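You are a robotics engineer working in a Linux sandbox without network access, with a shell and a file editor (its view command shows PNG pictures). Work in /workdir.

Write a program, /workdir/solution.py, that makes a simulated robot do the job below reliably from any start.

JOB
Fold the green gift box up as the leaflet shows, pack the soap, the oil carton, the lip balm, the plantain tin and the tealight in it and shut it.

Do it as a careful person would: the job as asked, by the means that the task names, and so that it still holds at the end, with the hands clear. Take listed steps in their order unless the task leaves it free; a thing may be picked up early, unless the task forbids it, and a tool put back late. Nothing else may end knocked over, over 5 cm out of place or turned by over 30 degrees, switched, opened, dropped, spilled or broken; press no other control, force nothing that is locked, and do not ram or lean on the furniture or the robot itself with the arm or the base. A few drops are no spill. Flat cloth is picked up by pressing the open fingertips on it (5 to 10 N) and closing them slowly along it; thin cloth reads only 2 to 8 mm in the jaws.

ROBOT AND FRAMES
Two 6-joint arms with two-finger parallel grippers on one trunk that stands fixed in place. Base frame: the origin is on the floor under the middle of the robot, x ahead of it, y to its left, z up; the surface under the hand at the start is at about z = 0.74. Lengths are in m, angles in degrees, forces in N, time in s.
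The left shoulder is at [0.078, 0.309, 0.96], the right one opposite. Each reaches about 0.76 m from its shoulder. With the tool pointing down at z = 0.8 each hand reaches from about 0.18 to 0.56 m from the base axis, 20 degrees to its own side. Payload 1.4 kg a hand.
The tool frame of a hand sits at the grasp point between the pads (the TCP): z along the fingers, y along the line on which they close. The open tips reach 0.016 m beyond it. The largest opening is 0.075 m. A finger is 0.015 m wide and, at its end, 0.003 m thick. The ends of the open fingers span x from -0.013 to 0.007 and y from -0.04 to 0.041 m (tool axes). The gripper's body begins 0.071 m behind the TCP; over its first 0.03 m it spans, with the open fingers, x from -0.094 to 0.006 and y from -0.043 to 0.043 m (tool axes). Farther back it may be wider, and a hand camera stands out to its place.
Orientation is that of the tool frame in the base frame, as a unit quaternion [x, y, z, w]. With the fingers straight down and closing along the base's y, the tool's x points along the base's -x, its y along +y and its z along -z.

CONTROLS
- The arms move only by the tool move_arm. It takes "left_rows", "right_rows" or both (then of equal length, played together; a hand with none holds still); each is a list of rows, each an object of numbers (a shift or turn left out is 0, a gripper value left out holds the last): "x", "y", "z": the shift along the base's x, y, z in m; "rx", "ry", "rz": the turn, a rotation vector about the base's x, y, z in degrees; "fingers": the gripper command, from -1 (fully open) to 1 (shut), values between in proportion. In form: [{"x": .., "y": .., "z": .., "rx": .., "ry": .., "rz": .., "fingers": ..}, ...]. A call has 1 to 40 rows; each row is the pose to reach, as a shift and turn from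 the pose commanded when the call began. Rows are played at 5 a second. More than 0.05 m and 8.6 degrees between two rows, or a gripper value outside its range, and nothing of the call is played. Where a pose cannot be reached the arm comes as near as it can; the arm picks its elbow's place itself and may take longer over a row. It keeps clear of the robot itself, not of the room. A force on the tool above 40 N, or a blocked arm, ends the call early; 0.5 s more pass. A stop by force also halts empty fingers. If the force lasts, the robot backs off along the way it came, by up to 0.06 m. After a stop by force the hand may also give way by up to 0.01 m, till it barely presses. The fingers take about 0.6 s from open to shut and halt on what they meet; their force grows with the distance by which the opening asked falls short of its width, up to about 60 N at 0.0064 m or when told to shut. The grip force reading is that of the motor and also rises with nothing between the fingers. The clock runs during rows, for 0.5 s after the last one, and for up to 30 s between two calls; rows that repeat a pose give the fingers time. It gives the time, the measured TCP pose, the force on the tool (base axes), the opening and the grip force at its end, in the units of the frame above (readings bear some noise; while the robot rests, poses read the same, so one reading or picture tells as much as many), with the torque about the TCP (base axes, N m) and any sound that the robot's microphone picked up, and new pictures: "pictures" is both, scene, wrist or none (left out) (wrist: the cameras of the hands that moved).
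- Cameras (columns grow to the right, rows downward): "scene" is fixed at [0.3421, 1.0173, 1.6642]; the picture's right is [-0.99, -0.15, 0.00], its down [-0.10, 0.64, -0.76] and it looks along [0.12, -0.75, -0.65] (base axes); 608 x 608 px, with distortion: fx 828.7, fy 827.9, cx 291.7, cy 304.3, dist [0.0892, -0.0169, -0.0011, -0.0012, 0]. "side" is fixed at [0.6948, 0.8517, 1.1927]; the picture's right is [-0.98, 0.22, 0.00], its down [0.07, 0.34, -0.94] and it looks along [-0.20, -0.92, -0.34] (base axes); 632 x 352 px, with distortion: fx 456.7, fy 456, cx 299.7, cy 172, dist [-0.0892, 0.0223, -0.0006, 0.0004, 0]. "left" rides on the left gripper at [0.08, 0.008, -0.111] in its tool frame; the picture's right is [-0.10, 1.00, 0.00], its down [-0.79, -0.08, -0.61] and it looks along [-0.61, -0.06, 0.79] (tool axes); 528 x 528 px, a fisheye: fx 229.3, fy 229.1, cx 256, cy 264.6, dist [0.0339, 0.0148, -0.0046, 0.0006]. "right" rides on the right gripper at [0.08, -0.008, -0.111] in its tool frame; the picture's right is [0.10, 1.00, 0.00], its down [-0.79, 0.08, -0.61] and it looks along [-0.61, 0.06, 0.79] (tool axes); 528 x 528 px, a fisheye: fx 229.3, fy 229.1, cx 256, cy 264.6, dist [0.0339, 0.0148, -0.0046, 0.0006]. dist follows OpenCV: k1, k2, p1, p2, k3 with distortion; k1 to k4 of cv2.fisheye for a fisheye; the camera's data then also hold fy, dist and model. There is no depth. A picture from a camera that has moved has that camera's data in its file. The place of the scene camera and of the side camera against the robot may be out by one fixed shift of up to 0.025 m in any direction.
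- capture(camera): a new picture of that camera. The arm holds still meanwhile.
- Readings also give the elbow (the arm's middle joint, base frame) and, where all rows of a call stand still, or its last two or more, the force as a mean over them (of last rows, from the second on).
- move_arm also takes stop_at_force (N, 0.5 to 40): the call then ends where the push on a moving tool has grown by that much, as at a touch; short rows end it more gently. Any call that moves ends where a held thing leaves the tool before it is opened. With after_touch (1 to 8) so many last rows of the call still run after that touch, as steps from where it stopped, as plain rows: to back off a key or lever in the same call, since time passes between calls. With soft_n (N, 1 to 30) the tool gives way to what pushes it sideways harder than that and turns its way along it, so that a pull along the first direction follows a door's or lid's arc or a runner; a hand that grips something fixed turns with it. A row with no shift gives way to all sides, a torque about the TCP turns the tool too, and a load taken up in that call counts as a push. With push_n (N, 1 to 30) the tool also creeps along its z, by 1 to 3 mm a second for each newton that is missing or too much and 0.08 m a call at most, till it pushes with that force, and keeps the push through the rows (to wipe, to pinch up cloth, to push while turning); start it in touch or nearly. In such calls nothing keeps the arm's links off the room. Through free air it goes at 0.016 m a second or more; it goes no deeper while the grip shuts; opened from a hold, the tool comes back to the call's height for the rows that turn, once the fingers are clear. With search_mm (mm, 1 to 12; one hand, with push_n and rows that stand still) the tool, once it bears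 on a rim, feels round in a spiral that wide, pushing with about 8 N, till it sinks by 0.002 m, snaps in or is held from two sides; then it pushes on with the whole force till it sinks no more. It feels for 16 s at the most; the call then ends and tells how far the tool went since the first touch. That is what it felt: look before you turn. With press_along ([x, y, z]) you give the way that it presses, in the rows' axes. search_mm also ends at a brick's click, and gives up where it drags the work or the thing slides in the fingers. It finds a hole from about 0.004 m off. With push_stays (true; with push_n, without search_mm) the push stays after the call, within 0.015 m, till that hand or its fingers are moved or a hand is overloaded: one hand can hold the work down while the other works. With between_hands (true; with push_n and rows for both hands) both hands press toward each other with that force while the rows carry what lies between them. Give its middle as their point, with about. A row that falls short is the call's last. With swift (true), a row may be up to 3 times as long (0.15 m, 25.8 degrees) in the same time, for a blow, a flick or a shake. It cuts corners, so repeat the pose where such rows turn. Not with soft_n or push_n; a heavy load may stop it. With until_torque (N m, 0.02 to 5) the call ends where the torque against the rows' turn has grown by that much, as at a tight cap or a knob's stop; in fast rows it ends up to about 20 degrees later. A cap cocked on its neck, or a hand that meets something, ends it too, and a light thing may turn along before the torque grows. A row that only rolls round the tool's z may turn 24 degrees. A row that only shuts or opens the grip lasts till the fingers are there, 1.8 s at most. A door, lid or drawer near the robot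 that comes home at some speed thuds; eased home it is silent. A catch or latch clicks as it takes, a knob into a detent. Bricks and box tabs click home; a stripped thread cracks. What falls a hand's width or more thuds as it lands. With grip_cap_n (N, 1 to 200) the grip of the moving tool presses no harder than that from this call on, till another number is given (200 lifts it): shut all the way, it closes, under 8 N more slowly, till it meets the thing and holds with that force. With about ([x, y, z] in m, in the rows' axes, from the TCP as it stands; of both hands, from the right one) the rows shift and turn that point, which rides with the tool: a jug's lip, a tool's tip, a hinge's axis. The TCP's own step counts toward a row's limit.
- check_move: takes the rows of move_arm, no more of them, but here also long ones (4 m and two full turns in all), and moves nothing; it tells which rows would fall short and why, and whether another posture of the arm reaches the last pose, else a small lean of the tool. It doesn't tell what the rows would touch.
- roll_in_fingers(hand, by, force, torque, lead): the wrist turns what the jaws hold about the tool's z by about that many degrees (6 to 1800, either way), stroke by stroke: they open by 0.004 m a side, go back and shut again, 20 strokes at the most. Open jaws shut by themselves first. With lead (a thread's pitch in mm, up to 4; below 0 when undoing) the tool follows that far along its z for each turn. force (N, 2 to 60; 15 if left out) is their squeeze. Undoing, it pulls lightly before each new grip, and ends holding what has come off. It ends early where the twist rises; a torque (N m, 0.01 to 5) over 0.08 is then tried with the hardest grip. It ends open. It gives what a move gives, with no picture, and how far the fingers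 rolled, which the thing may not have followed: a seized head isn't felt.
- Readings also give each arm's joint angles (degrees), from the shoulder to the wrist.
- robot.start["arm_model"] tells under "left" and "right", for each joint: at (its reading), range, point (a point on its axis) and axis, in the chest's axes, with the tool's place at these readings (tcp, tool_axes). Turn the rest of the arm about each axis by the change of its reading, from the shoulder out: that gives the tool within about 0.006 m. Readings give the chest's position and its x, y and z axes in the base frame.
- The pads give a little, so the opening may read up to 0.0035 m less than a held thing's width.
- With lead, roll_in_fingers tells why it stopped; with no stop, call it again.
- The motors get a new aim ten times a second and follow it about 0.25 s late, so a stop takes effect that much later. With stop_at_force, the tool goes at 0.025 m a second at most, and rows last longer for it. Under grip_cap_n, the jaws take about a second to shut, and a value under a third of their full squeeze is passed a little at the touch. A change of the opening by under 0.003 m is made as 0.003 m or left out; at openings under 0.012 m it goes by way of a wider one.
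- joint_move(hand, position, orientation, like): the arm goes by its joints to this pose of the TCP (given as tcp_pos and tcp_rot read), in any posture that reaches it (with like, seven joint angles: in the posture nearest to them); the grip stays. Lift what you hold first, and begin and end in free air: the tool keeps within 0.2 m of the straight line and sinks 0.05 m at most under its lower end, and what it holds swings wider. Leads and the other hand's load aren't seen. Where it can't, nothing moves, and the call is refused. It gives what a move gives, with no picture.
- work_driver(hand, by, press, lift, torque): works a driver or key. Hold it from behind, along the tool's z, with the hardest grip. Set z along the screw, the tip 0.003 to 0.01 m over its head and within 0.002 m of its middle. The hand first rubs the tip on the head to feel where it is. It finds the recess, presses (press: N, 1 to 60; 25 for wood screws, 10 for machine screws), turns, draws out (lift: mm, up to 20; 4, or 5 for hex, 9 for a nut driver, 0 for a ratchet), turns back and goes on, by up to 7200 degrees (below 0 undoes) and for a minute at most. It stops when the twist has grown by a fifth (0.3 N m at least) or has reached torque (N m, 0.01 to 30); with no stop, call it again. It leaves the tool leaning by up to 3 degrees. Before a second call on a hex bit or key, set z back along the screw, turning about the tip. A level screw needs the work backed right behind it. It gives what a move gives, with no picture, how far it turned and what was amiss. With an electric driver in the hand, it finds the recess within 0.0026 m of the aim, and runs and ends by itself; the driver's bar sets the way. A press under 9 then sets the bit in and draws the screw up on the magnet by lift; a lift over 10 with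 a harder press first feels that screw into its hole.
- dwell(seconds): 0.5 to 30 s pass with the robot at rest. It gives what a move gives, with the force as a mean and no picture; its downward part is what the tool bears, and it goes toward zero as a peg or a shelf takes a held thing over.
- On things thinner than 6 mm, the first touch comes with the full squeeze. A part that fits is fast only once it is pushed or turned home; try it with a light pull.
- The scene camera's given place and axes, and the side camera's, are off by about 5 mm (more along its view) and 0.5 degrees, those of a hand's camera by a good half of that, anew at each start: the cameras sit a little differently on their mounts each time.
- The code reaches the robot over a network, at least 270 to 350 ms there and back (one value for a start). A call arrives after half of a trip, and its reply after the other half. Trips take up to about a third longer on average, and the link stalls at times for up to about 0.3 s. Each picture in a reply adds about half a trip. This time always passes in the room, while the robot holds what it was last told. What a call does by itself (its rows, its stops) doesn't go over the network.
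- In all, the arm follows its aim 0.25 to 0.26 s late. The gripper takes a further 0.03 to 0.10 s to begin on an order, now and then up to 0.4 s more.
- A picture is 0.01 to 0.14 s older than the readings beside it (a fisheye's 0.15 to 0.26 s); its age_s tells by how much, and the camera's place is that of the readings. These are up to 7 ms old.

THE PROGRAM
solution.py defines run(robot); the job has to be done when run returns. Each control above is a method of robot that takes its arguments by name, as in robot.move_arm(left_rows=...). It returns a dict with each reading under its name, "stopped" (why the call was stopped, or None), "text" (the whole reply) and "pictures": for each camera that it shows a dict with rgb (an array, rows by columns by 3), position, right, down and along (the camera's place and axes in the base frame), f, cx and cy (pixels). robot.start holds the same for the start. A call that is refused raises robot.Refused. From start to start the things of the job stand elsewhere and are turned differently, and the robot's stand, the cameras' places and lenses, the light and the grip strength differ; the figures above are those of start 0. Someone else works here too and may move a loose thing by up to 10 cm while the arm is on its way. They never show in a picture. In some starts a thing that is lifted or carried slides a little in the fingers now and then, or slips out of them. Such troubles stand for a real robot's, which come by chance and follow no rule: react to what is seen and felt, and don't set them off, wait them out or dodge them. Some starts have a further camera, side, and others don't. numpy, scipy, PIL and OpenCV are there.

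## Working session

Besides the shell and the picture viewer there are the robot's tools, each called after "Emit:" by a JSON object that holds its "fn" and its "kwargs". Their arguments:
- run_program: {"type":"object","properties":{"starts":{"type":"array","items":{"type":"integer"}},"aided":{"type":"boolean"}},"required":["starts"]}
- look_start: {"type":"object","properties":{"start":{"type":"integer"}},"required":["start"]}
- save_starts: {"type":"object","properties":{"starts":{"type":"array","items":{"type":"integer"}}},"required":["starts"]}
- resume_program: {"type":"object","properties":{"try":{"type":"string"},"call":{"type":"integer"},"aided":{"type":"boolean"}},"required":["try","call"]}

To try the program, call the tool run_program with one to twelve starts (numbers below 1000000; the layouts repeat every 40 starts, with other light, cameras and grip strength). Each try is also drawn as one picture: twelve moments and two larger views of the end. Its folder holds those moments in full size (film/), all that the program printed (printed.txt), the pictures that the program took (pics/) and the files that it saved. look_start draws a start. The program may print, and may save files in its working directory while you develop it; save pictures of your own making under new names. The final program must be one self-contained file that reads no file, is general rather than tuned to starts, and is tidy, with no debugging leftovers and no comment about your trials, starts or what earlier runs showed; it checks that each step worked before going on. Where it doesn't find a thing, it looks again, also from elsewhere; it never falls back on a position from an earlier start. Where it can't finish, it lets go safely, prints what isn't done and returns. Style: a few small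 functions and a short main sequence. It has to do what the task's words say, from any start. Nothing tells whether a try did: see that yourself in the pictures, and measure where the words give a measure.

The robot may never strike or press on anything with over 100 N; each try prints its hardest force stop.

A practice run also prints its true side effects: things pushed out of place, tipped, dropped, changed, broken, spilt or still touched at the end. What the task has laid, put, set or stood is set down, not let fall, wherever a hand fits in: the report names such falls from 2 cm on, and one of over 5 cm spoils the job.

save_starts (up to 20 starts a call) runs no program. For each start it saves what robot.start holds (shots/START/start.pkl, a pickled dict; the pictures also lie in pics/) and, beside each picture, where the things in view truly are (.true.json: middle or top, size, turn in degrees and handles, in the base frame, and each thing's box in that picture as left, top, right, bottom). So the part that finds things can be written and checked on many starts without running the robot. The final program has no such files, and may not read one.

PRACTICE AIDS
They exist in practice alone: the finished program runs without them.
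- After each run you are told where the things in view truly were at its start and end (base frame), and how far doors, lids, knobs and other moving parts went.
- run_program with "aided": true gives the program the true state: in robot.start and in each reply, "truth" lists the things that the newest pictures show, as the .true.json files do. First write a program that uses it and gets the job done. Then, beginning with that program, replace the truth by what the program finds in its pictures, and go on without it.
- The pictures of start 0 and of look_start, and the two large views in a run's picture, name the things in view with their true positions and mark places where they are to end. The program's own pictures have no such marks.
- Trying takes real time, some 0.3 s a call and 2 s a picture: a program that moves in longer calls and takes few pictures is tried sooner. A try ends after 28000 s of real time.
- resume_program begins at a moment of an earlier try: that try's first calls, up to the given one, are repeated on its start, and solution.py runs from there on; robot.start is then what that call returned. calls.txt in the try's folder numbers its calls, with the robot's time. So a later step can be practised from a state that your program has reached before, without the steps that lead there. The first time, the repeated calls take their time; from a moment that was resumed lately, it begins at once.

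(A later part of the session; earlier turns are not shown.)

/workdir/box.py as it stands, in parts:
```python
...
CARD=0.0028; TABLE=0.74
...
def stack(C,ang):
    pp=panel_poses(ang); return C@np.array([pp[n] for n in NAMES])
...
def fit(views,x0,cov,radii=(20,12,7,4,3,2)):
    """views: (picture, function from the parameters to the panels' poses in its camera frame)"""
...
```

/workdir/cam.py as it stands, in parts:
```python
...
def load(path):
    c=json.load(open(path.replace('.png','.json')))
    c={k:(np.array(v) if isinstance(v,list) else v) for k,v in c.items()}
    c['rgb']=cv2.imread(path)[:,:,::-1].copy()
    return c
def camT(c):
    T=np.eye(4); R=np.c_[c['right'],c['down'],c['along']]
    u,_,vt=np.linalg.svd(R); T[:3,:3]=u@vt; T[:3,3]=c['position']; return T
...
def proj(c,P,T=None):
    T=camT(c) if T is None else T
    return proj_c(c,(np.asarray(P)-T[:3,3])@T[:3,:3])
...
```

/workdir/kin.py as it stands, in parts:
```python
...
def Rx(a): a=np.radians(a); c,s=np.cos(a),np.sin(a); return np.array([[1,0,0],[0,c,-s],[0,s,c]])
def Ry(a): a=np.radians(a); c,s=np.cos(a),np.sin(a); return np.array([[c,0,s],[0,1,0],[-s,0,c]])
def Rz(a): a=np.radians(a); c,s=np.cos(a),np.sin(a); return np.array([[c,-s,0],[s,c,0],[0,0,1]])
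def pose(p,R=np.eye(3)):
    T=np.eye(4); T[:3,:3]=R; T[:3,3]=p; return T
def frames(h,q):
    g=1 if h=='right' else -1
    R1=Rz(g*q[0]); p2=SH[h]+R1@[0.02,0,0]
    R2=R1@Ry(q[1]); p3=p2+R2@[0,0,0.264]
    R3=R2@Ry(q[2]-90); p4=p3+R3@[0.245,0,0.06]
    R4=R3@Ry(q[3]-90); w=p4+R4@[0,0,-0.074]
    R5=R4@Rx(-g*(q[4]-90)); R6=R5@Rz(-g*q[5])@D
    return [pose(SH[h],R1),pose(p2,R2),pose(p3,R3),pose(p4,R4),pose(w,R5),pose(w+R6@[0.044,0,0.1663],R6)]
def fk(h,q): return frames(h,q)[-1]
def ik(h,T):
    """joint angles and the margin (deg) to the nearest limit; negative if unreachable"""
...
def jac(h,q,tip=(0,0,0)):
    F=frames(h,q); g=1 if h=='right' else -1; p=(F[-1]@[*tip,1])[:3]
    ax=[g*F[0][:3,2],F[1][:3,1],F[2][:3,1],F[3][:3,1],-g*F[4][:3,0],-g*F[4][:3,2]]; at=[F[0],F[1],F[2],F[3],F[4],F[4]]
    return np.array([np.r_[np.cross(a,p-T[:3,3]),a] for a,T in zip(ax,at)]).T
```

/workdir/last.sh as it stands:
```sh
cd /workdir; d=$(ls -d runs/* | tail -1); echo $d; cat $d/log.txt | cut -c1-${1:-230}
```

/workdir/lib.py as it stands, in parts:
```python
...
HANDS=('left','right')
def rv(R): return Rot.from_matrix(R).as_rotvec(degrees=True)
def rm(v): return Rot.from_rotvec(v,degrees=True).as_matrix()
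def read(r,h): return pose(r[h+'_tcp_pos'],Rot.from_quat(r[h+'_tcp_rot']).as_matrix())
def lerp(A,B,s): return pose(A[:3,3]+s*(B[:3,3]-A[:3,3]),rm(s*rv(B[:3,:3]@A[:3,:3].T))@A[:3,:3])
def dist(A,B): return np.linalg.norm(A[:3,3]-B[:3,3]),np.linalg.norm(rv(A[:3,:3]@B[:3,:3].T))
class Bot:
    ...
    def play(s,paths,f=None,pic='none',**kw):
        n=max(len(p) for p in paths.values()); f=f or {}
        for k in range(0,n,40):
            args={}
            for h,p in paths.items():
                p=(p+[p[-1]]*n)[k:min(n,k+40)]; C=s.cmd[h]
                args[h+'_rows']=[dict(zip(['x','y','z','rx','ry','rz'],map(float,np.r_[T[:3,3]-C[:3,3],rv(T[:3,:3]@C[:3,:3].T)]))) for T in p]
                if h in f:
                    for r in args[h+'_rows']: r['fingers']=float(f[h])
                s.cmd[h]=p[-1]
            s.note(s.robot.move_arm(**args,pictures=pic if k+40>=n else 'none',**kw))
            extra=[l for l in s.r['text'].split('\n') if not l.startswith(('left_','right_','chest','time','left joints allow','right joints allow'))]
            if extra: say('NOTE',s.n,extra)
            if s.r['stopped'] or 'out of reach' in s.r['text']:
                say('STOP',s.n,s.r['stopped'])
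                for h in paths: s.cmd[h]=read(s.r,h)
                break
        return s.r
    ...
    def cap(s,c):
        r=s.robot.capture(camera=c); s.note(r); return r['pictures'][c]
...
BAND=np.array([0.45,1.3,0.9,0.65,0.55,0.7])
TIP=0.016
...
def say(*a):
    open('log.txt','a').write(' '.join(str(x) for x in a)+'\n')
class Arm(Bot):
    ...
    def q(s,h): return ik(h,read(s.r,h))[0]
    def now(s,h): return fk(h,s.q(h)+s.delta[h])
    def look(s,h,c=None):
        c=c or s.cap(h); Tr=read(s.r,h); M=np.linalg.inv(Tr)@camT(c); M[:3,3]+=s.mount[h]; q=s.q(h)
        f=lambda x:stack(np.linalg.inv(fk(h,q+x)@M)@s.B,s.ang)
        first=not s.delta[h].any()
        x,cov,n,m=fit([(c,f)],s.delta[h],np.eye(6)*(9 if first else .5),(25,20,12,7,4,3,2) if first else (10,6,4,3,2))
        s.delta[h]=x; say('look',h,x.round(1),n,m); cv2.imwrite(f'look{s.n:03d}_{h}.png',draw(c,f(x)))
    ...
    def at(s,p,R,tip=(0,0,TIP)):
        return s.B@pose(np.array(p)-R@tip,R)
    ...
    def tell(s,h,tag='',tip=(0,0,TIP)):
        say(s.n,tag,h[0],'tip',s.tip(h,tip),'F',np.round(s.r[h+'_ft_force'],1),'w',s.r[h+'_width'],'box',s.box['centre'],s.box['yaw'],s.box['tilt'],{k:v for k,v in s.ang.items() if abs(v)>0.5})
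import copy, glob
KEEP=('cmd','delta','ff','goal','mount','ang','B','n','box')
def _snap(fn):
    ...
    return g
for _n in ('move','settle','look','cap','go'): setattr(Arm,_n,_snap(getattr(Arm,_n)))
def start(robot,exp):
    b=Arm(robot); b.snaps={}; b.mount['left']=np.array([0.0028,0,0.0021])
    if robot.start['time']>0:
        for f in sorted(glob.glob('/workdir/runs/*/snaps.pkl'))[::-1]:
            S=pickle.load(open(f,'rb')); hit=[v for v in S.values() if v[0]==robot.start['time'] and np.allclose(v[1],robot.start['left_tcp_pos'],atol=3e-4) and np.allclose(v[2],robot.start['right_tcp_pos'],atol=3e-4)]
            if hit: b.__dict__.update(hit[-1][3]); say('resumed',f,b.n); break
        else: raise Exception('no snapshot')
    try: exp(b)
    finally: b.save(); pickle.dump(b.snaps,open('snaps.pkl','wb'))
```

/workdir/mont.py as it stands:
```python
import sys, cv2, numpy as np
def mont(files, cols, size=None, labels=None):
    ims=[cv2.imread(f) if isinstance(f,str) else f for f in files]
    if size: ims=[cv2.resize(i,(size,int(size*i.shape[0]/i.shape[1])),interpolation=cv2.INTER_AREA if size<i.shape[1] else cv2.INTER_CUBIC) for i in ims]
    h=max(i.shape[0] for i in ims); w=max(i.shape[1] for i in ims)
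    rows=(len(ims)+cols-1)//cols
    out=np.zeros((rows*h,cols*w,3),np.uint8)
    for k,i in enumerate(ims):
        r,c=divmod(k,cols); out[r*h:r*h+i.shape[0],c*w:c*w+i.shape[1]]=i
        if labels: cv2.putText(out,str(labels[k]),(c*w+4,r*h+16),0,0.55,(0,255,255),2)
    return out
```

View /workdir/v/a.png

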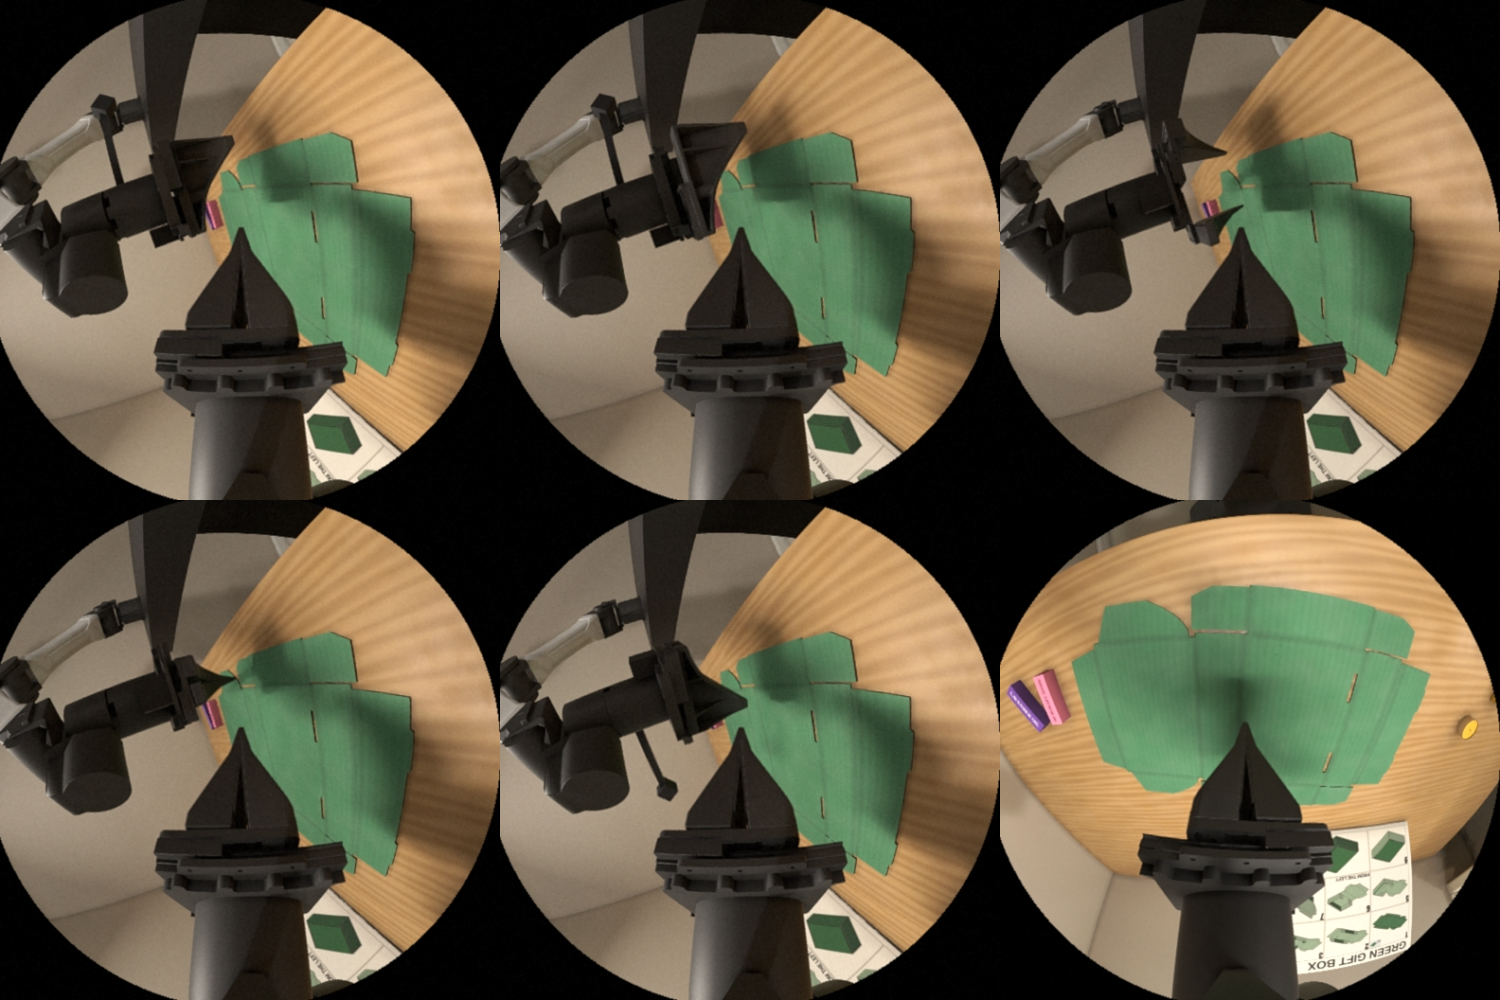

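```bash
cd /workdir; cat > coll.py <<'E'
import numpy as np
from kin import *
def capsules(h,q):
    F=frames(h,q); P=lambda k,p:(F[k]@[*p,1])[:3]
    return np.array([[P(1,(0,0,0)),P(2,(0,0,0))],[P(2,(0.03,0,0.06)),P(3,(0,0,0))],[P(3,(0,0,0)),P(4,(0,0,0))],
      [P(4,(0,0,0)),P(5,(-0.044,0,-0.10))],[P(5,(-0.044,-0.03,-0.075)),P(5,(-0.044,0.03,-0.075))],
      [P(5,(-0.04,0.04,-0.05)),P(5,(0,0.04,0.005))],[P(5,(-0.04,-0.04,-0.05)),P(5,(0,-0.04,0.005))],[P(5,(-0.03,0,-0.13)),P(5,(0.085,0,-0.115))]])
S=np.linspace(0,1,9)[:,None]
def pts(C): return C[:,None,0]*(1-S)+C[:,None,1]*S
def gaps(ql,qr):
    a,b=pts(capsules('left',ql)),pts(capsules('right',qr))
    return np.linalg.norm(a[:,None,:,None]-b[None,:,None],axis=-1).min((2,3))
RAD=np.array([.04,.04,.045,.04,.05,.02,.02,.02])
def gap(ql,qr): return (gaps(ql,qr)-RAD[:,None]-RAD).min()
if __name__=='__main__':
    import pickle,re
    from scipy.optimize import least_squares
    D_=pickle.load(open('runs/011_start3/probe.pkl','rb')); hit=[];free=[];body=[]
    for C,ql,path,t in D_:
        m=re.search(r'\(row (\d+): ([^;)]*)',t); k=int(m.group(1))-1 if m else 40
        if m and 'other' in m.group(2) and k>0: hit.append(gaps(ql,ik('right',path[k])[0]))
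        if m and 'body' in m.group(2) and k>0: body.append(path[k])
        for j in range(k-2,0,-8): free.append(gaps(ql,ik('right',path[j])[0]))
    hit,free=np.array(hit),np.array(free)
    g=lambda G,r:(G-r[:,None]-r).min((1,2))
    r=least_squares(lambda r:np.r_[g(hit,r),np.minimum(g(free,r),0)*.5,(r-RAD)*.1],RAD).x
    print(r.round(3),len(hit),np.percentile(g(hit,r),[0,10,50,90,100]).round(3),np.percentile(g(free,r),[0,1,5]).round(3))
    import collections; print(collections.Counter([tuple(int(x) for x in np.unravel_index((G-r[:,None]-r).argmin(),(8,8))) for G in hit]))
    for T in body[:14]:
        c=capsules('right',ik('right',T)[0]); print(T[:3,3].round(2),'W',c[3,0].round(2),'cam',c[7,1].round(2),'j4',c[2,0].round(2))
E
python coll.py
cat > /tmp/r.py <<'E'
import sys; sys.path.insert(0,'/workdir')
from kin import *
def stroke(h,B,p,head,cs,beta,phis=(0,20,40)):
    m=99
    for phi in phis:
        R=Rz(head)@Ry(-phi)@Rx(beta)@Rz(90*cs)@D
        n=Rz(head)@Ry(-phi)@[1,0,0]
        for w in (0.07,0.0):
            m=min(m,ik(h,B@pose(np.array([*p,0])+n*w/2-R@[0,0,0.016],R))[1])
    return m
for name,p,head in [('far side',(0.085,0),0),('near side',(-0.085,0),180),('far wing',(0.08,-0.19),0),('near wing',(-0.08,-0.19),180),('flap',(0,-0.215),-90),('front',(0,0.1),90)]:
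  for xc in (0.34,0.40,0.47):
    s=''
    for psi in (-25,0,25):
      B=pose([xc,0,0.74],Rz(psi))
      for bs in ((0,),(-30,-15,15,30)):
        best=max((stroke(h,B,p,head,cs,b),h[0],cs,b) for h in('left','right') for cs in(1,-1) for b in bs)
        s+='%5.0f %s%+d b%3d'%best
      s+=' |'
    print('%-10s'%name,xc,s)
E
python /tmp/r.py
```

```text
[ 0.04   0.04   0.065  0.028 -0.001 -0.004  0.01  -0.011] 101 [-0.022 -0.011  0.001  0.011  0.026] [-0.017 -0.004  0.008]
Counter({(2, 2): 79, (7, 2): 7, (7, 3): 5, (6, 2): 3, (2, 7): 3, (6, 6): 2, (3, 5): 1, (6, 5): 1})
[0.3  0.06 0.81] W [0.25 0.04 0.98] cam [0.17 0.01 0.86] j4 [0.23 0.01 1.04]
[0.24 0.02 0.81] W [ 0.2  -0.03  0.97] cam [ 0.11 -0.01  0.87] j4 [ 0.18 -0.06  1.04]
[0.23 0.04 0.81] W [0.15 0.01 0.96] cam [ 0.19 -0.08  0.87] j4 [ 0.14 -0.03  1.02]
[0.24 0.01 0.8 ] W [ 0.23 -0.08  0.95] cam [ 0.12 -0.03  0.87] j4 [ 0.2  -0.11  1.01]
[ 0.3  -0.06  0.81] W [ 0.25 -0.1   0.97] cam [ 0.17 -0.04  0.87] j4 [ 0.22 -0.13  1.03]
[0.23 0.05 0.82] W [ 0.18 -0.06  0.94] cam [0.1  0.03 0.88] j4 [ 0.16 -0.11  0.99]
[ 0.27 -0.1   0.82] W [ 0.22 -0.17  0.97] cam [ 0.14 -0.14  0.87] j4 [ 0.19 -0.2   1.03]
[ 0.28 -0.07  0.83] W [ 0.21 -0.11  0.98] cam [ 0.17 -0.16  0.86] j4 [ 0.19 -0.14  1.04]
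[0.24 0.05 0.84] W [0.16 0.04 0.99] cam [ 0.11 -0.    0.87] j4 [0.15 0.01 1.06]
[ 0.23 -0.15  0.81] W [ 0.18 -0.15  0.98] cam [ 0.11 -0.21  0.87] j4 [ 0.16 -0.18  1.04]
[0.2  0.01 0.81] W [ 0.17 -0.04  0.98] cam [ 0.08 -0.05  0.87] j4 [ 0.16 -0.07  1.04]
[ 0.22 -0.2   0.84] W [ 0.24 -0.23  1.  ] cam [ 0.13 -0.25  0.93] j4 [ 0.23 -0.23  1.08]
[ 0.18 -0.04  0.81] W [ 0.19 -0.09  0.97] cam [ 0.07 -0.06  0.9 ] j4 [ 0.18 -0.11  1.05]
[ 0.24 -0.1   0.84] W [ 0.12 -0.05  0.96] cam [ 0.17 -0.18  0.94] j4 [ 0.12 -0.06  1.04]
far side   0.34    29 r+1 b  0   55 r+1 b 15 |    7 r+1 b  0   46 r+1 b 30 |   29 l-1 b  0   55 l-1 b-15 |
far side   0.4   -15 r+1 b  0   58 r+1 b 30 |   -6 r-1 b  0   33 r+1 b 30 |  -15 l-1 b  0   58 l-1 b-30 |
far side   0.47   -27 r-1 b  0   29 r+1 b 30 |  -54 r-1 b  0   -8 r-1 b 30 |  -27 l+1 b  0   29 l-1 b-30 |
near side  0.34    24 r-1 b  0   46 r-1 b-15 |    6 r-1 b  0   37 r-1 b-30 |   24 l+1 b  0   46 l+1 b 15 |
near side  0.4     1 r-1 b  0   41 r-1 b-30 |  -18 r-1 b  0   29 r-1 b-30 |    1 l+1 b  0   41 l+1 b 30 |
near side  0.47   -45 r+1 b  0   40 r-1 b-30 |  -22 r+1 b  0    2 r-1 b-30 |  -45 l-1 b  0   40 l+1 b 30 |
far wing   0.34    32 r+1 b  0   43 r+1 b-15 |   33 r+1 b  0   37 r+1 b-15 |   29 r+1 b  0   31 r-1 b-15 |
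far wing   0.4    41 r+1 b  0   33 r+1 b-15 |   34 r+1 b  0   39 r+1 b 15 |  -15 r+1 b  0  -14 r-1 b-30 |
far wing   0.47    37 r+1 b  0   41 r+1 b 15 |    6 r-1 b  0   12 r+1 b 30 |  -80 r+1 b  0  -53 l+1 b-30 |
near wing  0.34    33 r-1 b  0   31 r-1 b 15 |   22 r-1 b  0   20 r-1 b-15 |    6 r-1 b  0   16 l+1 b 30 |
near wing  0.4    33 r-1 b  0   26 r-1 b-15 |   12 r+1 b  0   23 r+1 b-30 |  -11 r-1 b  0   -3 r-1 b 30 |
near wing  0.47    19 r-1 b  0   34 r-1 b-15 |   -3 r+1 b  0    8 r+1 b-30 |  -49 r-1 b  0  -24 r-1 b 30 |
flap       0.34    26 r+1 b  0   41 l+1 b 30 |   31 r+1 b  0   38 r+1 b 15 |   44 r+1 b  0   47 r+1 b 15 |
flap       0.4    18 r+1 b  0   27 r+1 b 15 |   24 r+1 b  0   46 r+1 b 15 |   31 r+1 b  0   52 r+1 b 30 |
flap       0.47     6 r+1 b  0   33 r+1 b 30 |    8 r+1 b  0   41 r+1 b 30 |  -28 r+1 b  0   54 r+1 b 30 |
front      0.34    23 l-1 b  0   46 l-1 b-15 |    8 l-1 b  0   50 r-1 b-30 |   22 r-1 b  0   51 r-1 b-15 |
front      0.4    15 l-1 b  0   46 l-1 b-15 |   -8 l-1 b  0   40 l-1 b-30 |   -2 l+1 b  0   60 r-1 b-30 |
front      0.47   -31 l-1 b  0   46 l-1 b-30 |  -33 r+1 b  0   40 l-1 b-30 |  -23 l+1 b  0   60 r-1 b-30 |
```

```bash
cd /workdir; python - <<'E'
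s=open('lib.py').read()
# rows carry their own finger value; plans carry opening and load
s=s.replace("""                if h in f:
                    for r in args[h+'_rows']: r['fingers']=float(f[h])""","""                if h in f:
                    g=(list(f[h])+[f[h][-1]]*n)[k:] if np.ndim(f[h]) else [f[h]]*40
                    for r,v in zip(args[h+'_rows'],g): r['fingers']=float(v)""")
s=s.replace("import copy, glob","""K=np.radians([80,80,80,30,10,10.])
FLEX=np.zeros(6)
def Way(T,w,N=0,tip=(0,0,TIP)):
    F=np.array([0,0,-N]) if np.ndim(N)==0 else np.array(N,float)
    return T,w,np.r_[F,np.cross(T[:3,:3]@tip,F)]
def run_ways(s,h,*ways,pic='none',step=0.03,turn=6,hold=1,comp=1,**kw):
    A,wa,La=s.goal[h],s.w[h],s.load[h]; rows=[];fs=[]; worst=99; C=s.cmd[h]
    aim=lambda q,L:q-s.delta[h]+(jac(h,q).T@L)*(1/K+FLEX)
    qp=ik(h,A)[0]
    for Bn,wb,Lb in ways:
        d,a=dist(A,Bn); n=int(max(d/step,a/turn,np.linalg.norm((Lb-La)[:3])/4,abs(wb-wa)/0.03))+1
        for k in range(1,n+1):
            t=k/n; q,m=ik(h,lerp(A,Bn,t)); worst=min(worst,m)
            s.ff[h]=np.clip(s.ff[h]+(q-qp)*6,-BAND,BAND)*comp; qp=q
            T=fk(h,aim(q,La+t*(Lb-La))+s.ff[h]); d,a=dist(C,T); m=int(max(d/0.048,a/8.3))+1
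            rows+=[lerp(C,T,j/m) for j in range(1,m+1)]; fs+=[np.clip(1-(wa+t*(wb-wa))/0.0375,-1,1)]*m; C=T
        A,wa,La=Bn,wb,Lb
    if worst<3: say('margin',h,worst)
    s.goal[h],s.w[h],s.load[h]=A,wa,La
    s.play({h:rows+[rows[-1]]*hold},{h:fs},pic,**kw)
Arm.run=run_ways
def true_cam(s,h,c):
    Tr=read(s.r,h); M=np.linalg.inv(Tr)@camT(c); M[:3,3]+=s.mount[h]; T0=s.now(h)
    g=lambda x:T0@pose(x[:3]*1e-3,rm(x[3:]))
    x,cov,n,m=fit([(c,lambda x:stack(np.linalg.inv(g(x)@M)@s.B,s.ang))],np.zeros(6),np.diag([100,100,100,4,4,4.]),(14,10,6,4,3,2))
    return g(x),n
Arm.true_cam=true_cam
import copy, glob""")
s=s.replace("KEEP=('cmd',","KEEP=('w','load','cmd',").replace("for _n in ('move',","for _n in ('run','move',")
s=s.replace("b=Arm(robot); b.snaps={};","b=Arm(robot); b.snaps={}; b.w={h:0.075 for h in HANDS}; b.load={h:np.zeros(6) for h in HANDS};")
open('lib.py','w').write(s)
E
cat > solution.py <<'E'
import sys; sys.path.insert(0,'/workdir')
from lib import *
def run(robot): start(robot,exp)
def exp(b):
    h='right'
    b.run(h,Way(b.at([-0.05,-0.06,0.10],D),0),pic='wrist',hold=3); b.look(h,b.r['pictures'][h])
    R=Rz(48)@D
    b.run(h,Way(b.at([-0.04,-0.05,0.03],R),0.07),pic='wrist',hold=3); b.look(h,b.r['pictures'][h]); b.tell(h)
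    T=b.at([-0.04,-0.05,CARD],R)
    for N in (0,5,10,15,20,10):
        b.run(h,Way(T,0.07,N),pic='wrist',hold=3,step=0.01); b.tell(h,'N%d'%N)
        X,n=b.true_cam(h,b.r['pictures'][h]); say('   n',n,'tip',((np.linalg.inv(b.B)@X@[0,0,TIP,1])[:3]*1e3).round(1),'rot',rv(X[:3,:3]@T[:3,:3].T).round(1),'flex',(ik(h,X)[0]-b.q(h)-b.delta[h]).round(2),'tau',(jac(h,b.q(h)).T@b.load[h]).round(2),'lead',(ik(h,b.cmd[h])[0]-b.q(h)).round(1))
    G=pose([0.42,0,TABLE],Rz(-28)); T2=G@np.linalg.inv(b.B)@T
    b.run(h,Way(T2,0.07,10),step=0.012,turn=3,hold=2); b.tell(h,'dragged')
    b.run(h,Way(T2,0.07,0),Way(pose([0,0,0.07])@T2,0.07),pic='wrist'); b.tell(h,'up'); b.look(h,b.r['pictures'][h])
E
```

```text
(no output)
```

Emit:
{"fn": "run_program", "kwargs": {"starts": [3], "aided": true}}

```text
start 3: the program ran to its end; ended at 25 s after 10 calls; force stops 0; side effects: none; picture: runs/012_start3/film.png
truly, at the start (base frame, m): green gift box middle [0.477, 0.001, 0.741], turned 172.0 degrees; soap middle [0.408, 0.374, 0.75], turned 77.0 degrees; green gift box inside top [0.477, -0.001, 0.743], turned 172.0 degrees; oil carton middle [0.396, -0.38, 0.751], turned -65.0 degrees; lip balm middle [0.394, -0.317, 0.751], turned -94.0 degrees; plantain tin middle [0.339, 0.295, 0.749], turned -113.0 degrees; tealight middle [0.486, 0.3, 0.748], turned -102.0 degrees; green gift box right back ear middle [0.34, -0.071, 0.741], turned to 0.0 degrees (shut 90.0, open 0.0); green gift box right lid wing middle [0.337, -0.161, 0.741], turned to 0.0 degrees (shut 90.0, open 0.0); green gift box right side middle [0.353, 0.019, 0.741], turned to 0.0 degrees (shut 90.0, open 0.0); green gift box back wall middle [0.464, -0.089, 0.741], turned to -0.0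 degrees (shut 90.0, open 0.0); green gift box right front ear middle [0.366, 0.11, 0.741], turned to -0.0 degrees (shut 90.0, open 0.0); green gift box lid middle [0.452, -0.175, 0.741], turned to -0.0 degrees (shut 90.0, open 0.0); green gift box lid flap middle [0.44, -0.255, 0.741], turned to 0.0 degrees (shut 90.0, open 0.0); green gift box front wall middle [0.491, 0.091, 0.741], turned to -0.0 degrees (shut 90.0, open 0.0); green gift box wall top middle [0.495, 0.119, 0.741], turned to -0.0 degrees (shut 90.0, open 0.0)
truly, at the end (base frame, m): green gift box middle [0.444, 0.018, 0.741], turned 170.0 degrees; soap middle [0.408, 0.374, 0.75], turned 77.0 degrees; green gift box inside top [0.444, 0.017, 0.743], turned 170.0 degrees; oil carton middle [0.396, -0.38, 0.751], turned -65.0 degrees; lip balm middle [0.394, -0.317, 0.751], turned -94.0 degrees; plantain tin middle [0.339, 0.295, 0.749], turned -113.0 degrees; tealight middle [0.486, 0.3, 0.748], turned -102.0 degrees; green gift box right back ear middle [0.304, -0.049, 0.742], turned to 0.1 degrees (shut 90.0, open 0.0); green gift box right side middle [0.32, 0.04, 0.742], turned to 0.1 degrees (shut 90.0, open 0.0); green gift box back wall middle [0.428, -0.072, 0.742], turned to 0.0 degrees (shut 90.0, open 0.0); green gift box right lid wing middle [0.299, -0.139, 0.742], turned to 0.0 degrees (shut 90.0, open 0.0); green gift box lid middle [0.413, -0.156, 0.742], turned to -0.0 degrees (shut 90.0, open 0.0); green gift box right front ear middle [0.336, 0.131, 0.742], turned to -0.0 degrees (shut 90.0, open 0.0); green gift box front wall middle [0.46, 0.108, 0.742], turned to 0.1 degrees (shut 90.0, open 0.0); green gift box wall top middle [0.464, 0.136, 0.742], turned to 0.0 degrees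 (shut 90.0, open 0.0); green gift box left back ear middle [0.552, -0.093, 0.742], turned to 0.2 degrees (shut 90.0, open 0.0)
truly, parts that move: green gift box right back ear turns from 90 (shut) to 0 (open) degrees: 0 at the start, 0 to 0.1 on the way, 0.1 at the end; green gift box right lid wing turns from 90 (shut) to 0 (open) degrees: 0 at the start, 0 to 0 on the way, 0 at the end; green gift box right side turns from 90 (shut) to 0 (open) degrees: 0 at the start, 0 to 0.1 on the way, 0.1 at the end; green gift box back wall turns from 90 (shut) to 0 (open) degrees: -0 at the start, -0 to 0.1 on the way, 0 at the end; green gift box right front ear turns from 90 (shut) to 0 (open) degrees: -0 at the start, -0 to -0 on the way, -0 at the end; green gift box lid turns from 90 (shut) to 0 (open) degrees: -0 at the start, -0 to -0 on the way, -0 at the end; green gift box lid flap turns from 90 (shut) to 0 (open) degrees: 0 at the start, 0 to 0 on the way, 0 at the end; green gift box front wall turns from 90 (shut) to 0 (open) degrees: -0 at the start, -0 to 0.1 on the way, 0.1 at the end
```

```bash
cd /workdir; ./last.sh 260
```

```text
runs/012_start3
look right [-0.   0.6 -1.5  1.7  0.7  2.5] 302 362
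look right [-0.5  0.7 -1.7  2.   0.8  2.4] 176 307
2  r tip [-36.2 -53.2  30.1] F [-5.5 -4.9  1.2] w 0.07 box [0.477, 0.001, 0.741] 172.0 0 {}
3 N0 r tip [-40.6 -52.8   5.2] F [ 0.6 -1.5  4.6] w 0.07 box [0.477, 0.001, 0.741] 172.0 0 {}
   n 166 tip [-39.5 -52.7   6.1] rot [-0.8 -0.   0.6] flex [-0.07  0.27 -0.73  0.53 -0.01 -0.22] tau [0. 0. 0. 0. 0. 0.] lead [ 0.3  1.7  0.6 -1.2 -0.6 -0.3]
4 N5 r tip [-40.9 -52.5   4.4] F [ 7.8  3.4 10.2] w 0.0697 box [0.477, 0.001, 0.741] 172.0 0 {}
   n 164 tip [-39.7 -52.5   5.9] rot [-0.7 -0.   0.9] flex [-0.06  0.15 -0.66  0.52  0.05 -0.2 ] tau [ 0.    2.15  0.98 -0.2  -0.03 -0.  ] lead [ 0.3  3.2  1.2 -1.4 -0.6 -0.1]
5 N10 r tip [-41.5 -52.6   3.2] F [-1.4 -2.5 13.6] w 0.0697 box [0.477, 0.001, 0.741] 172.0 0 {}
   n 163 tip [-39.8 -52.4   5.8] rot [-0.7  0.1  0.9] flex [-0.08  0.02 -0.69  0.57  0.04 -0.25] tau [ 0.    4.3   1.96 -0.42 -0.05 -0.  ] lead [ 0.3  4.5  2.1 -2.  -0.7 -0.1]
6 N15 r tip [-41.9 -52.9   2.4] F [-0.5 -2.8 17.8] w 0.0697 box [0.477, 0.001, 0.741] 172.0 0 {}
   n 163 tip [-39.6 -52.7   5.8] rot [-0.7  0.2  0.9] flex [-0.13 -0.02 -0.81  0.69  0.07 -0.3 ] tau [ 0.    6.44  2.93 -0.63 -0.07 -0.  ] lead [ 0.3  5.9  2.7 -2.3 -0.6 -0.1]
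7 N20 r tip [-42.3 -52.9   1.7] F [-1.6 -2.3 22.6] w 0.0697 box [0.477, 0.001, 0.741] 172.0 0 {}
   n 162 tip [-39.9 -52.6   5.7] rot [-0.5  0.3  0.9] flex [-0.11 -0.16 -0.68  0.6   0.12 -0.27] tau [ 0.    8.58  3.89 -0.85 -0.08 -0.01] lead [ 0.4  7.4  3.4 -2.7 -0.5 -0. ]
8 N10 r tip [-41.6 -52.7   3.3] F [-5.  -4.9 12.8] w 0.0697 box [0.477, 0.001, 0.741] 172.0 0 {}
   n 162 tip [-39.7 -52.4   6. ] rot [-0.5  0.3  0.8] flex [-0.09  0.1  -0.86  0.67  0.06 -0.27] tau [ 0.    4.3   1.96 -0.42 -0.04 -0.  ] lead [ 0.4  4.5  2.1 -2.  -0.3 -0.1]
9 dragged r tip [-56.  -57.4   5.5] F [9.1 0.7 7.9] w 0.0697 box [0.448, 0.016, 0.741] 170.0 0 {}
10 up r tip [-72.6 -56.7  73.9] F [-0.3 -1.3 -2.7] w 0.07 box [0.444, 0.018, 0.741] 170.0 0 {}
look right [-0.6  0.8 -1.6  1.1  0.8  2.3] 261 361
```

```bash
cd /workdir; cat > solution.py <<'E'
import sys; sys.path.insert(0,'/workdir')
from lib import *
def run(robot): start(robot,exp)
def exp(b):
    h='right'; T=b.goal[h]
    def st(T,N,tag):
        b.run(h,Way(T,0.07,N),step=0.006,turn=2,hold=1); b.tell(h,tag); say('     err',((b.now(h)-T)[:3,3]*1e3).round(1),rv(b.now(h)[:3,:3]@T[:3,:3].T).round(1),'lead',(ik(h,b.cmd[h])[0]-b.q(h)).round(1))
    for k in range(3): T=T@pose([0,0,0],Rz(6)); st(T,15,'roll')
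    for k in range(4): T=pose([-0.012,0,0])@T; st(T,15,'x')
    for k in range(3): T=pose([0,-0.012,0])@T; st(T,15,'y')
    for k in range(2): T=T@pose([0,0,0],Rz(-6)); st(T,15,'roll')
    b.cap(h)
E
```

```text
(no output)
```

Emit:
{"fn": "resume_program", "kwargs": {"try": "runs/012_start3", "call": 6, "aided": true}}

```text
start 3: the program ran to its end; ended at 36 s after 13 calls; force stops 0; side effects: gift box is still touched; gift box back is still touched; picture: runs/013_start3/film.png
truly, at the start (base frame, m): green gift box middle [0.477, 0.001, 0.741], turned 172.0 degrees; soap middle [0.408, 0.374, 0.75], turned 77.0 degrees; green gift box inside top [0.477, -0.001, 0.743], turned 172.0 degrees; oil carton middle [0.396, -0.38, 0.751], turned -65.0 degrees; lip balm middle [0.394, -0.317, 0.751], turned -94.0 degrees; plantain tin middle [0.339, 0.295, 0.749], turned -113.0 degrees; tealight middle [0.486, 0.3, 0.748], turned -102.0 degrees; green gift box right back ear middle [0.34, -0.071, 0.741], turned to 0.0 degrees (shut 90.0, open 0.0); green gift box right lid wing middle [0.337, -0.161, 0.741], turned to 0.0 degrees (shut 90.0, open 0.0); green gift box right side middle [0.353, 0.019, 0.741], turned to 0.0 degrees (shut 90.0, open 0.0); green gift box back wall middle [0.464, -0.089, 0.741], turned to -0.0 degrees (shut 90.0, open 0.0); green gift box right front ear middle [0.366, 0.11, 0.741], turned to -0.0 degrees (shut 90.0, open 0.0); green gift box lid middle [0.452, -0.175, 0.741], turned to -0.0 degrees (shut 90.0, open 0.0); green gift box lid flap middle [0.44, -0.255, 0.741], turned to 0.0 degrees (shut 90.0, open 0.0); green gift box front wall middle [0.491, 0.091, 0.741], turned to -0.0 degrees (shut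 90.0, open 0.0); green gift box wall top middle [0.495, 0.119, 0.741], turned to -0.0 degrees (shut 90.0, open 0.0)
truly, at the end (base frame, m): green gift box middle [0.469, -0.004, 0.741], turned 173.0 degrees; soap middle [0.408, 0.374, 0.75], turned 77.0 degrees; green gift box inside top [0.469, -0.006, 0.743], turned 173.0 degrees; oil carton middle [0.396, -0.38, 0.751], turned -65.0 degrees; lip balm middle [0.394, -0.317, 0.751], turned -94.0 degrees; plantain tin middle [0.339, 0.295, 0.749], turned -113.0 degrees; tealight middle [0.486, 0.3, 0.748], turned -102.0 degrees; green gift box back wall middle [0.458, -0.095, 0.741], turned to 0.0 degrees (shut 90.0, open 0.0); green gift box right back ear middle [0.333, -0.078, 0.742], turned to 0.1 degrees (shut 90.0, open 0.0); green gift box right side middle [0.344, 0.012, 0.742], turned to 0.1 degrees (shut 90.0, open 0.0); green gift box right lid wing middle [0.332, -0.168, 0.742], turned to 0.1 degrees (shut 90.0, open 0.0); green gift box lid middle [0.447, -0.18, 0.741], turned to 0.0 degrees (shut 90.0, open 0.0); green gift box front wall middle [0.481, 0.087, 0.742], turned to 0.0 degrees (shut 90.0, open 0.0); green gift box right front ear middle [0.356, 0.104, 0.742], turned to -0.0 degrees (shut 90.0, open 0.0); green gift box left back ear middle [0.583, -0.11, 0.742], turned to 0.2 degrees (shut 90.0, open 0.0); green gift box wall top middle [0.485, 0.114, 0.742], turned to -0.0 degrees (shut 90.0, open 0.0)
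truly, parts that move: green gift box right back ear turns from 90 (shut) to 0 (open) degrees: 0 at the start, 0 to 0.1 on the way, 0.1 at the end; green gift box right lid wing turns from 90 (shut) to 0 (open) degrees: 0 at the start, 0 to 0.1 on the way, 0.1 at the end; green gift box right side turns from 90 (shut) to 0 (open) degrees: 0 at the start, 0 to 0.1 on the way, 0.1 at the end; green gift box back wall turns from 90 (shut) to 0 (open) degrees: -0 at the start, -0 to 0.1 on the way, 0 at the end; green gift box right front ear turns from 90 (shut) to 0 (open) degrees: -0 at the start, -0 to -0 on the way, -0 at the end; green gift box lid turns from 90 (shut) to 0 (open) degrees: -0 at the start, -0.1 to -0 on the way, 0 at the end; green gift box lid flap turns from 90 (shut) to 0 (open) degrees: 0 at the start, 0 to 0 on the way, 0 at the end; green gift box front wall turns from 90 (shut) to 0 (open) degrees: -0 at the start, -0 to 0.1 on the way, 0 at the end
```

```bash
cd /workdir; ./last.sh 200
```

```text
runs/013_start3
resumed /workdir/runs/012_start3/snaps.pkl 6
7 roll r tip [-41.7 -56.7   2.6] F [-0.7 -1.1 16.7] w 0.0697 box [0.477, 0.001, 0.741] 172.0 0 {}
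     err [-2.4 -6.2 -0.2] [-0.8  0.8  1.7] lead [-0.3  6.1  1.9 -2.3 -0.2  2.6]
8 roll r tip [-44.7 -58.8   2.8] F [ 1.9  2.2 16.4] w 0.0697 box [0.477, 0.001, 0.741] 172.0 0 {}
     err [-5.5 -7.7 -0. ] [-1.3  1.6  1.8] lead [-0.3  5.4  2.8 -3.6  0.3  2.7]
9 roll r tip [-47.6 -60.7   3.2] F [ 2.4  2.4 15. ] w 0.07 box [0.477, 0.001, 0.741] 172.0 0 {}
     err [-8.4 -9.1  0.3] [-1.6  2.2  1.5] lead [-0.3  4.2  2.7 -4.2  0.7  2.4]
10 x r tip [-49.8 -58.    3.6] F [ 9.2  1.6 12.7] w 0.07 box [0.477, 0.001, 0.741] 172.0 0 {}
     err [ 1.3 -6.4  0.8] [-0.6  0.3  1.4] lead [ 0.9  3.2  3.  -2.5  0.6  2.6]
11 x r tip [-51.3 -57.8   3.8] F [ 8.4  0.6 12.3] w 0.0697 box [0.477, 0.001, 0.741] 172.0 0 {}
     err [11.3 -6.2  0.9] [ 0.1 -1.5 -0.5] lead [ 1.6  3.3  3.  -0.8  0.2  1.4]
12 x r tip [-52.8 -57.6   4.4] F [10.2 -0.7 11.5] w 0.0697 box [0.477, 0.001, 0.741] 172.0 0 {}
     err [21.3 -5.9  1.5] [ 0.5 -3.6 -1.2] lead [ 2.   3.4  3.2  0.7 -0.7  1.1]
13 x r tip [-54.  -57.8   4.9] F [ 9.6 -0.4 12. ] w 0.0694 box [0.475, 0.002, 0.741] 172.0 0 {}
     err [29.6 -4.9  2. ] [ 0.5 -5.4 -1.4] lead [ 2.2  3.2  3.6  1.7 -1.7  1.2]
14 y r tip [-53.4 -59.3   4.4] F [ 5.4  1.9 10.3] w 0.0697 box [0.475, 0.002, 0.741] 172.0 0 {}
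     err [29.6  5.2  1.5] [ 1.8 -6.5 -1.6] lead [ 0.4  3.4  3.1  3.6 -1.4 -1.3]
15 y r tip [-52.4 -62.3   4.1] F [ 6.4  6.1 10.6] w 0.0697 box [0.475, 0.002, 0.741] 172.0 0 {}
     err [30.  13.7  1.1] [ 3.  -7.3 -0.1] lead [-0.3  3.3  2.9  5.1 -0.8 -0.6]
16 y r tip [-52.1 -64.    4.1] F [5.3 7.3 9.6] w 0.0697 box [0.472, -0.001, 0.741] 172.0 0 {}
     err [27.2 20.9  1.2] [ 3.2 -7.   1.2] lead [-1.3  2.8  3.8  4.5 -0.4 -0.3]
17 roll r tip [-55.3 -63.9   3.9] F [-2.1 -1.5  9.3] w 0.0697 box [0.47, -0.004, 0.741] 172.0 0 {}
     err [22.3 18.5  0.9] [ 3.2 -5.8  0.4] lead [-0.2  3.8  1.8  4.5 -0.2 -0.9]
18 roll r tip [-59.1 -64.9   3.9] F [-3.4 -0.9 11. ] w 0.0697 box [0.469, -0.004, 0.741] 173.0 0 {}
     err [18.8 16.9  1.1] [ 3.1 -4.6 -0.1] lead [-0.   3.9  1.7  3.7 -0.  -1.2]
```

```bash
cd /workdir; python -c "
from mont import *
ims=[]
for f in ['shots/3/pics/000_right.png','shots/3/pics/000_left.png','shots/7/pics/000_right.png','shots/12/pics/000_right.png']:
    im=cv2.imread(f)[205:325,160:360]; ims.append(cv2.resize(im,None,fx=3.5,fy=3.5,interpolation=cv2.INTER_CUBIC))
cv2.imwrite('v/a.png',mont(ims,2))
"
```

```text
(no output)
```

View /workdir/v/a.png

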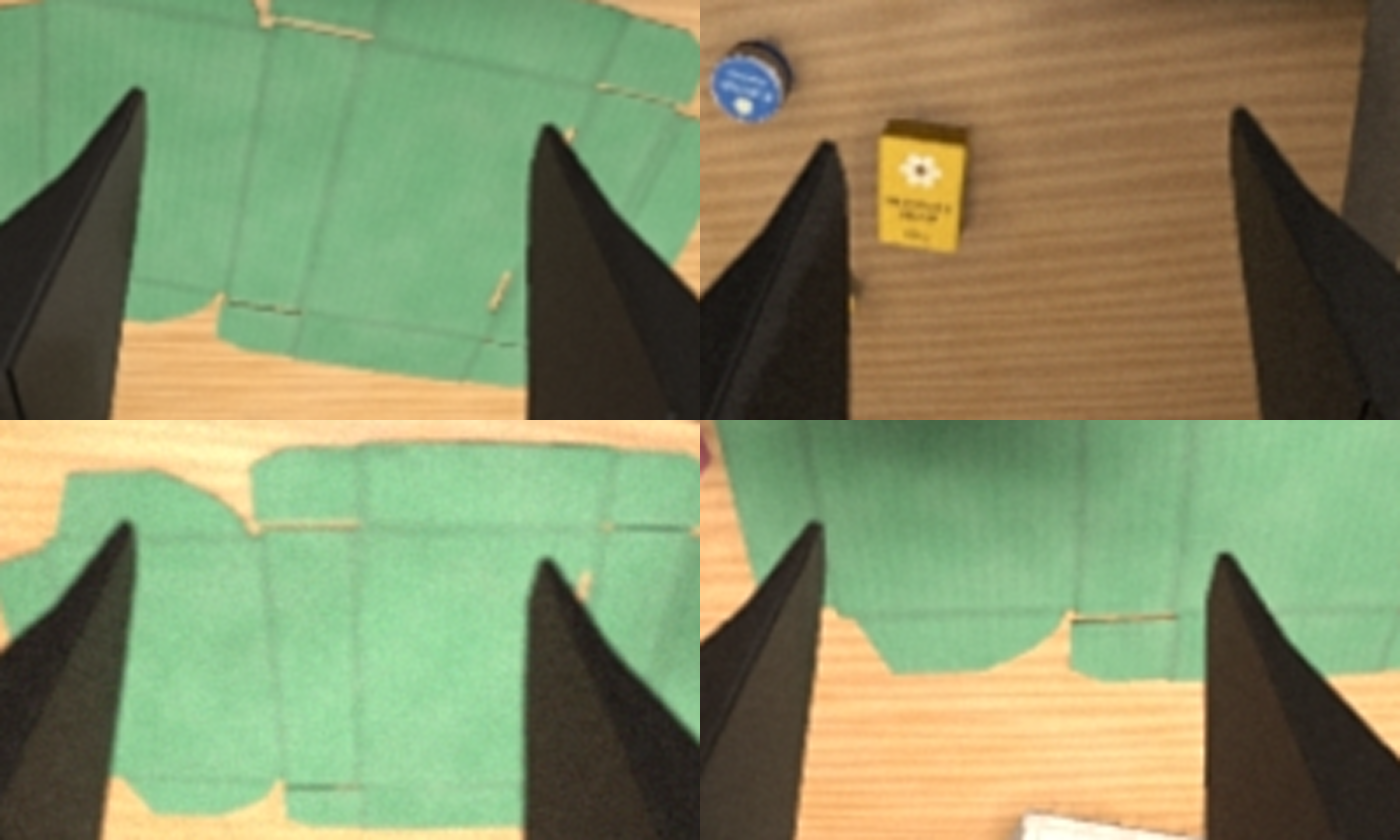

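```bash
cd /workdir; cat > /tmp/f.py <<'E'
import sys; sys.path.insert(0,'/workdir')
from lib import *
from cam import *
from scipy.ndimage import map_coordinates
out={}
Ms=[]
for s in range(40):
    st=pickle.load(open(f'/workdir/shots/{s}/start.pkl','rb'))
    for h in HANDS:
        c=st['pictures'][h]; M=np.linalg.inv(read(st,h))@camT(c); Ms.append(np.r_[M[:3,3]*1e3,M[:3,2]])
        V=cv2.GaussianBlur(c['rgb'].astype(np.float32),(0,0),0.7).max(-1)
        for g in (1,-1):
            # pad plane y=g*.0375: scan x for each z ; face plane x=.006: scan y for each z
            for z in (0.012,0.008,0.004,0,-0.005,-0.01,-0.016,-0.022,-0.03):
                x=np.linspace(0.002,-0.07,721); P=np.c_[x,x*0+g*.0375,x*0+z]; uv=proj(c,P,M); v=map_coordinates(V,[uv[:,1],uv[:,0]],order=1)
                k=np.argmax(np.gradient(np.log(v+25))); out.setdefault(('pad',g,z,h),[]).append(x[k]*1e3)
                y=np.linspace(.0375,.07,326); P=np.c_[y*0+.006,g*y,y*0+z]; uv=proj(c,P,M); v=map_coordinates(V,[uv[:,1],uv[:,0]],order=1)
                k=np.argmax(np.gradient(np.log(v+25))); out.setdefault(('out',g,z,h),[]).append((y[k]-.0375)*1e3)
Ms=np.array(Ms); print(Ms[::2].mean(0),Ms[::2].std(0)); print(Ms[1::2].mean(0),Ms[1::2].std(0))
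for kind in ('pad','out'):
    for z in (0.012,0.008,0.004,0,-0.005,-0.01,-0.016,-0.022,-0.03):
        print(kind,z,[ '%.1f/%.1f'%(np.median(out[kind,g,z,h]),np.subtract(*np.percentile(out[kind,g,z,h],[75,25]))) for h in HANDS for g in (1,-1)])
E
python /tmp/f.py
```

```text
[  79.9081    7.9471 -111.9322   -0.6092   -0.0598    0.7907] [0.492  0.5013 0.1516 0.001  0.0011 0.0008]
[  80.0454   -7.9505 -110.4649   -0.6093    0.06      0.7907] [0.254  0.2294 0.3024 0.0006 0.0009 0.0005]
pad 0.012 ['-12.8/19.5', '-12.7/20.7', '-10.9/17.3', '-24.1/26.7']
pad 0.008 ['-14.1/17.6', '-9.0/13.7', '-11.7/11.2', '-18.7/29.0']
pad 0.004 ['-14.3/19.3', '-11.0/10.9', '-14.5/12.6', '-14.4/17.7']
pad 0 ['-13.8/16.5', '-11.9/10.8', '-17.8/10.6', '-17.8/18.1']
pad -0.005 ['-19.2/15.3', '-15.7/7.4', '-21.7/7.4', '-17.6/13.4']
pad -0.01 ['-23.9/14.7', '-18.7/7.8', '-24.6/9.3', '-19.5/12.3']
pad -0.016 ['-27.6/14.9', '-23.2/7.7', '-29.3/10.5', '-23.7/13.2']
pad -0.022 ['-28.0/13.9', '-26.7/7.8', '-32.3/12.9', '-27.5/16.4']
pad -0.03 ['-31.3/17.7', '-31.8/7.0', '-39.7/9.5', '-38.2/24.4']
out 0.012 ['3.2/4.2', '3.9/2.5', '2.2/2.4', '3.6/3.2']
out 0.008 ['3.2/3.5', '4.0/3.1', '2.7/2.4', '3.8/3.1']
out 0.004 ['4.0/3.4', '4.3/3.0', '3.2/2.7', '4.3/2.9']
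out 0 ['5.0/3.5', '5.3/3.3', '4.1/2.8', '5.1/2.9']
out -0.005 ['5.8/3.4', '6.0/2.9', '4.8/2.6', '6.0/3.1']
out -0.01 ['6.5/3.4', '7.2/3.0', '6.3/2.8', '7.0/3.2']
out -0.016 ['8.4/4.2', '9.0/3.8', '8.4/2.8', '8.6/3.7']
out -0.022 ['11.1/4.1', '11.6/3.7', '10.7/3.1', '11.2/3.6']
out -0.03 ['14.6/4.0', '15.1/3.5', '14.2/3.3', '14.6/3.6']
```

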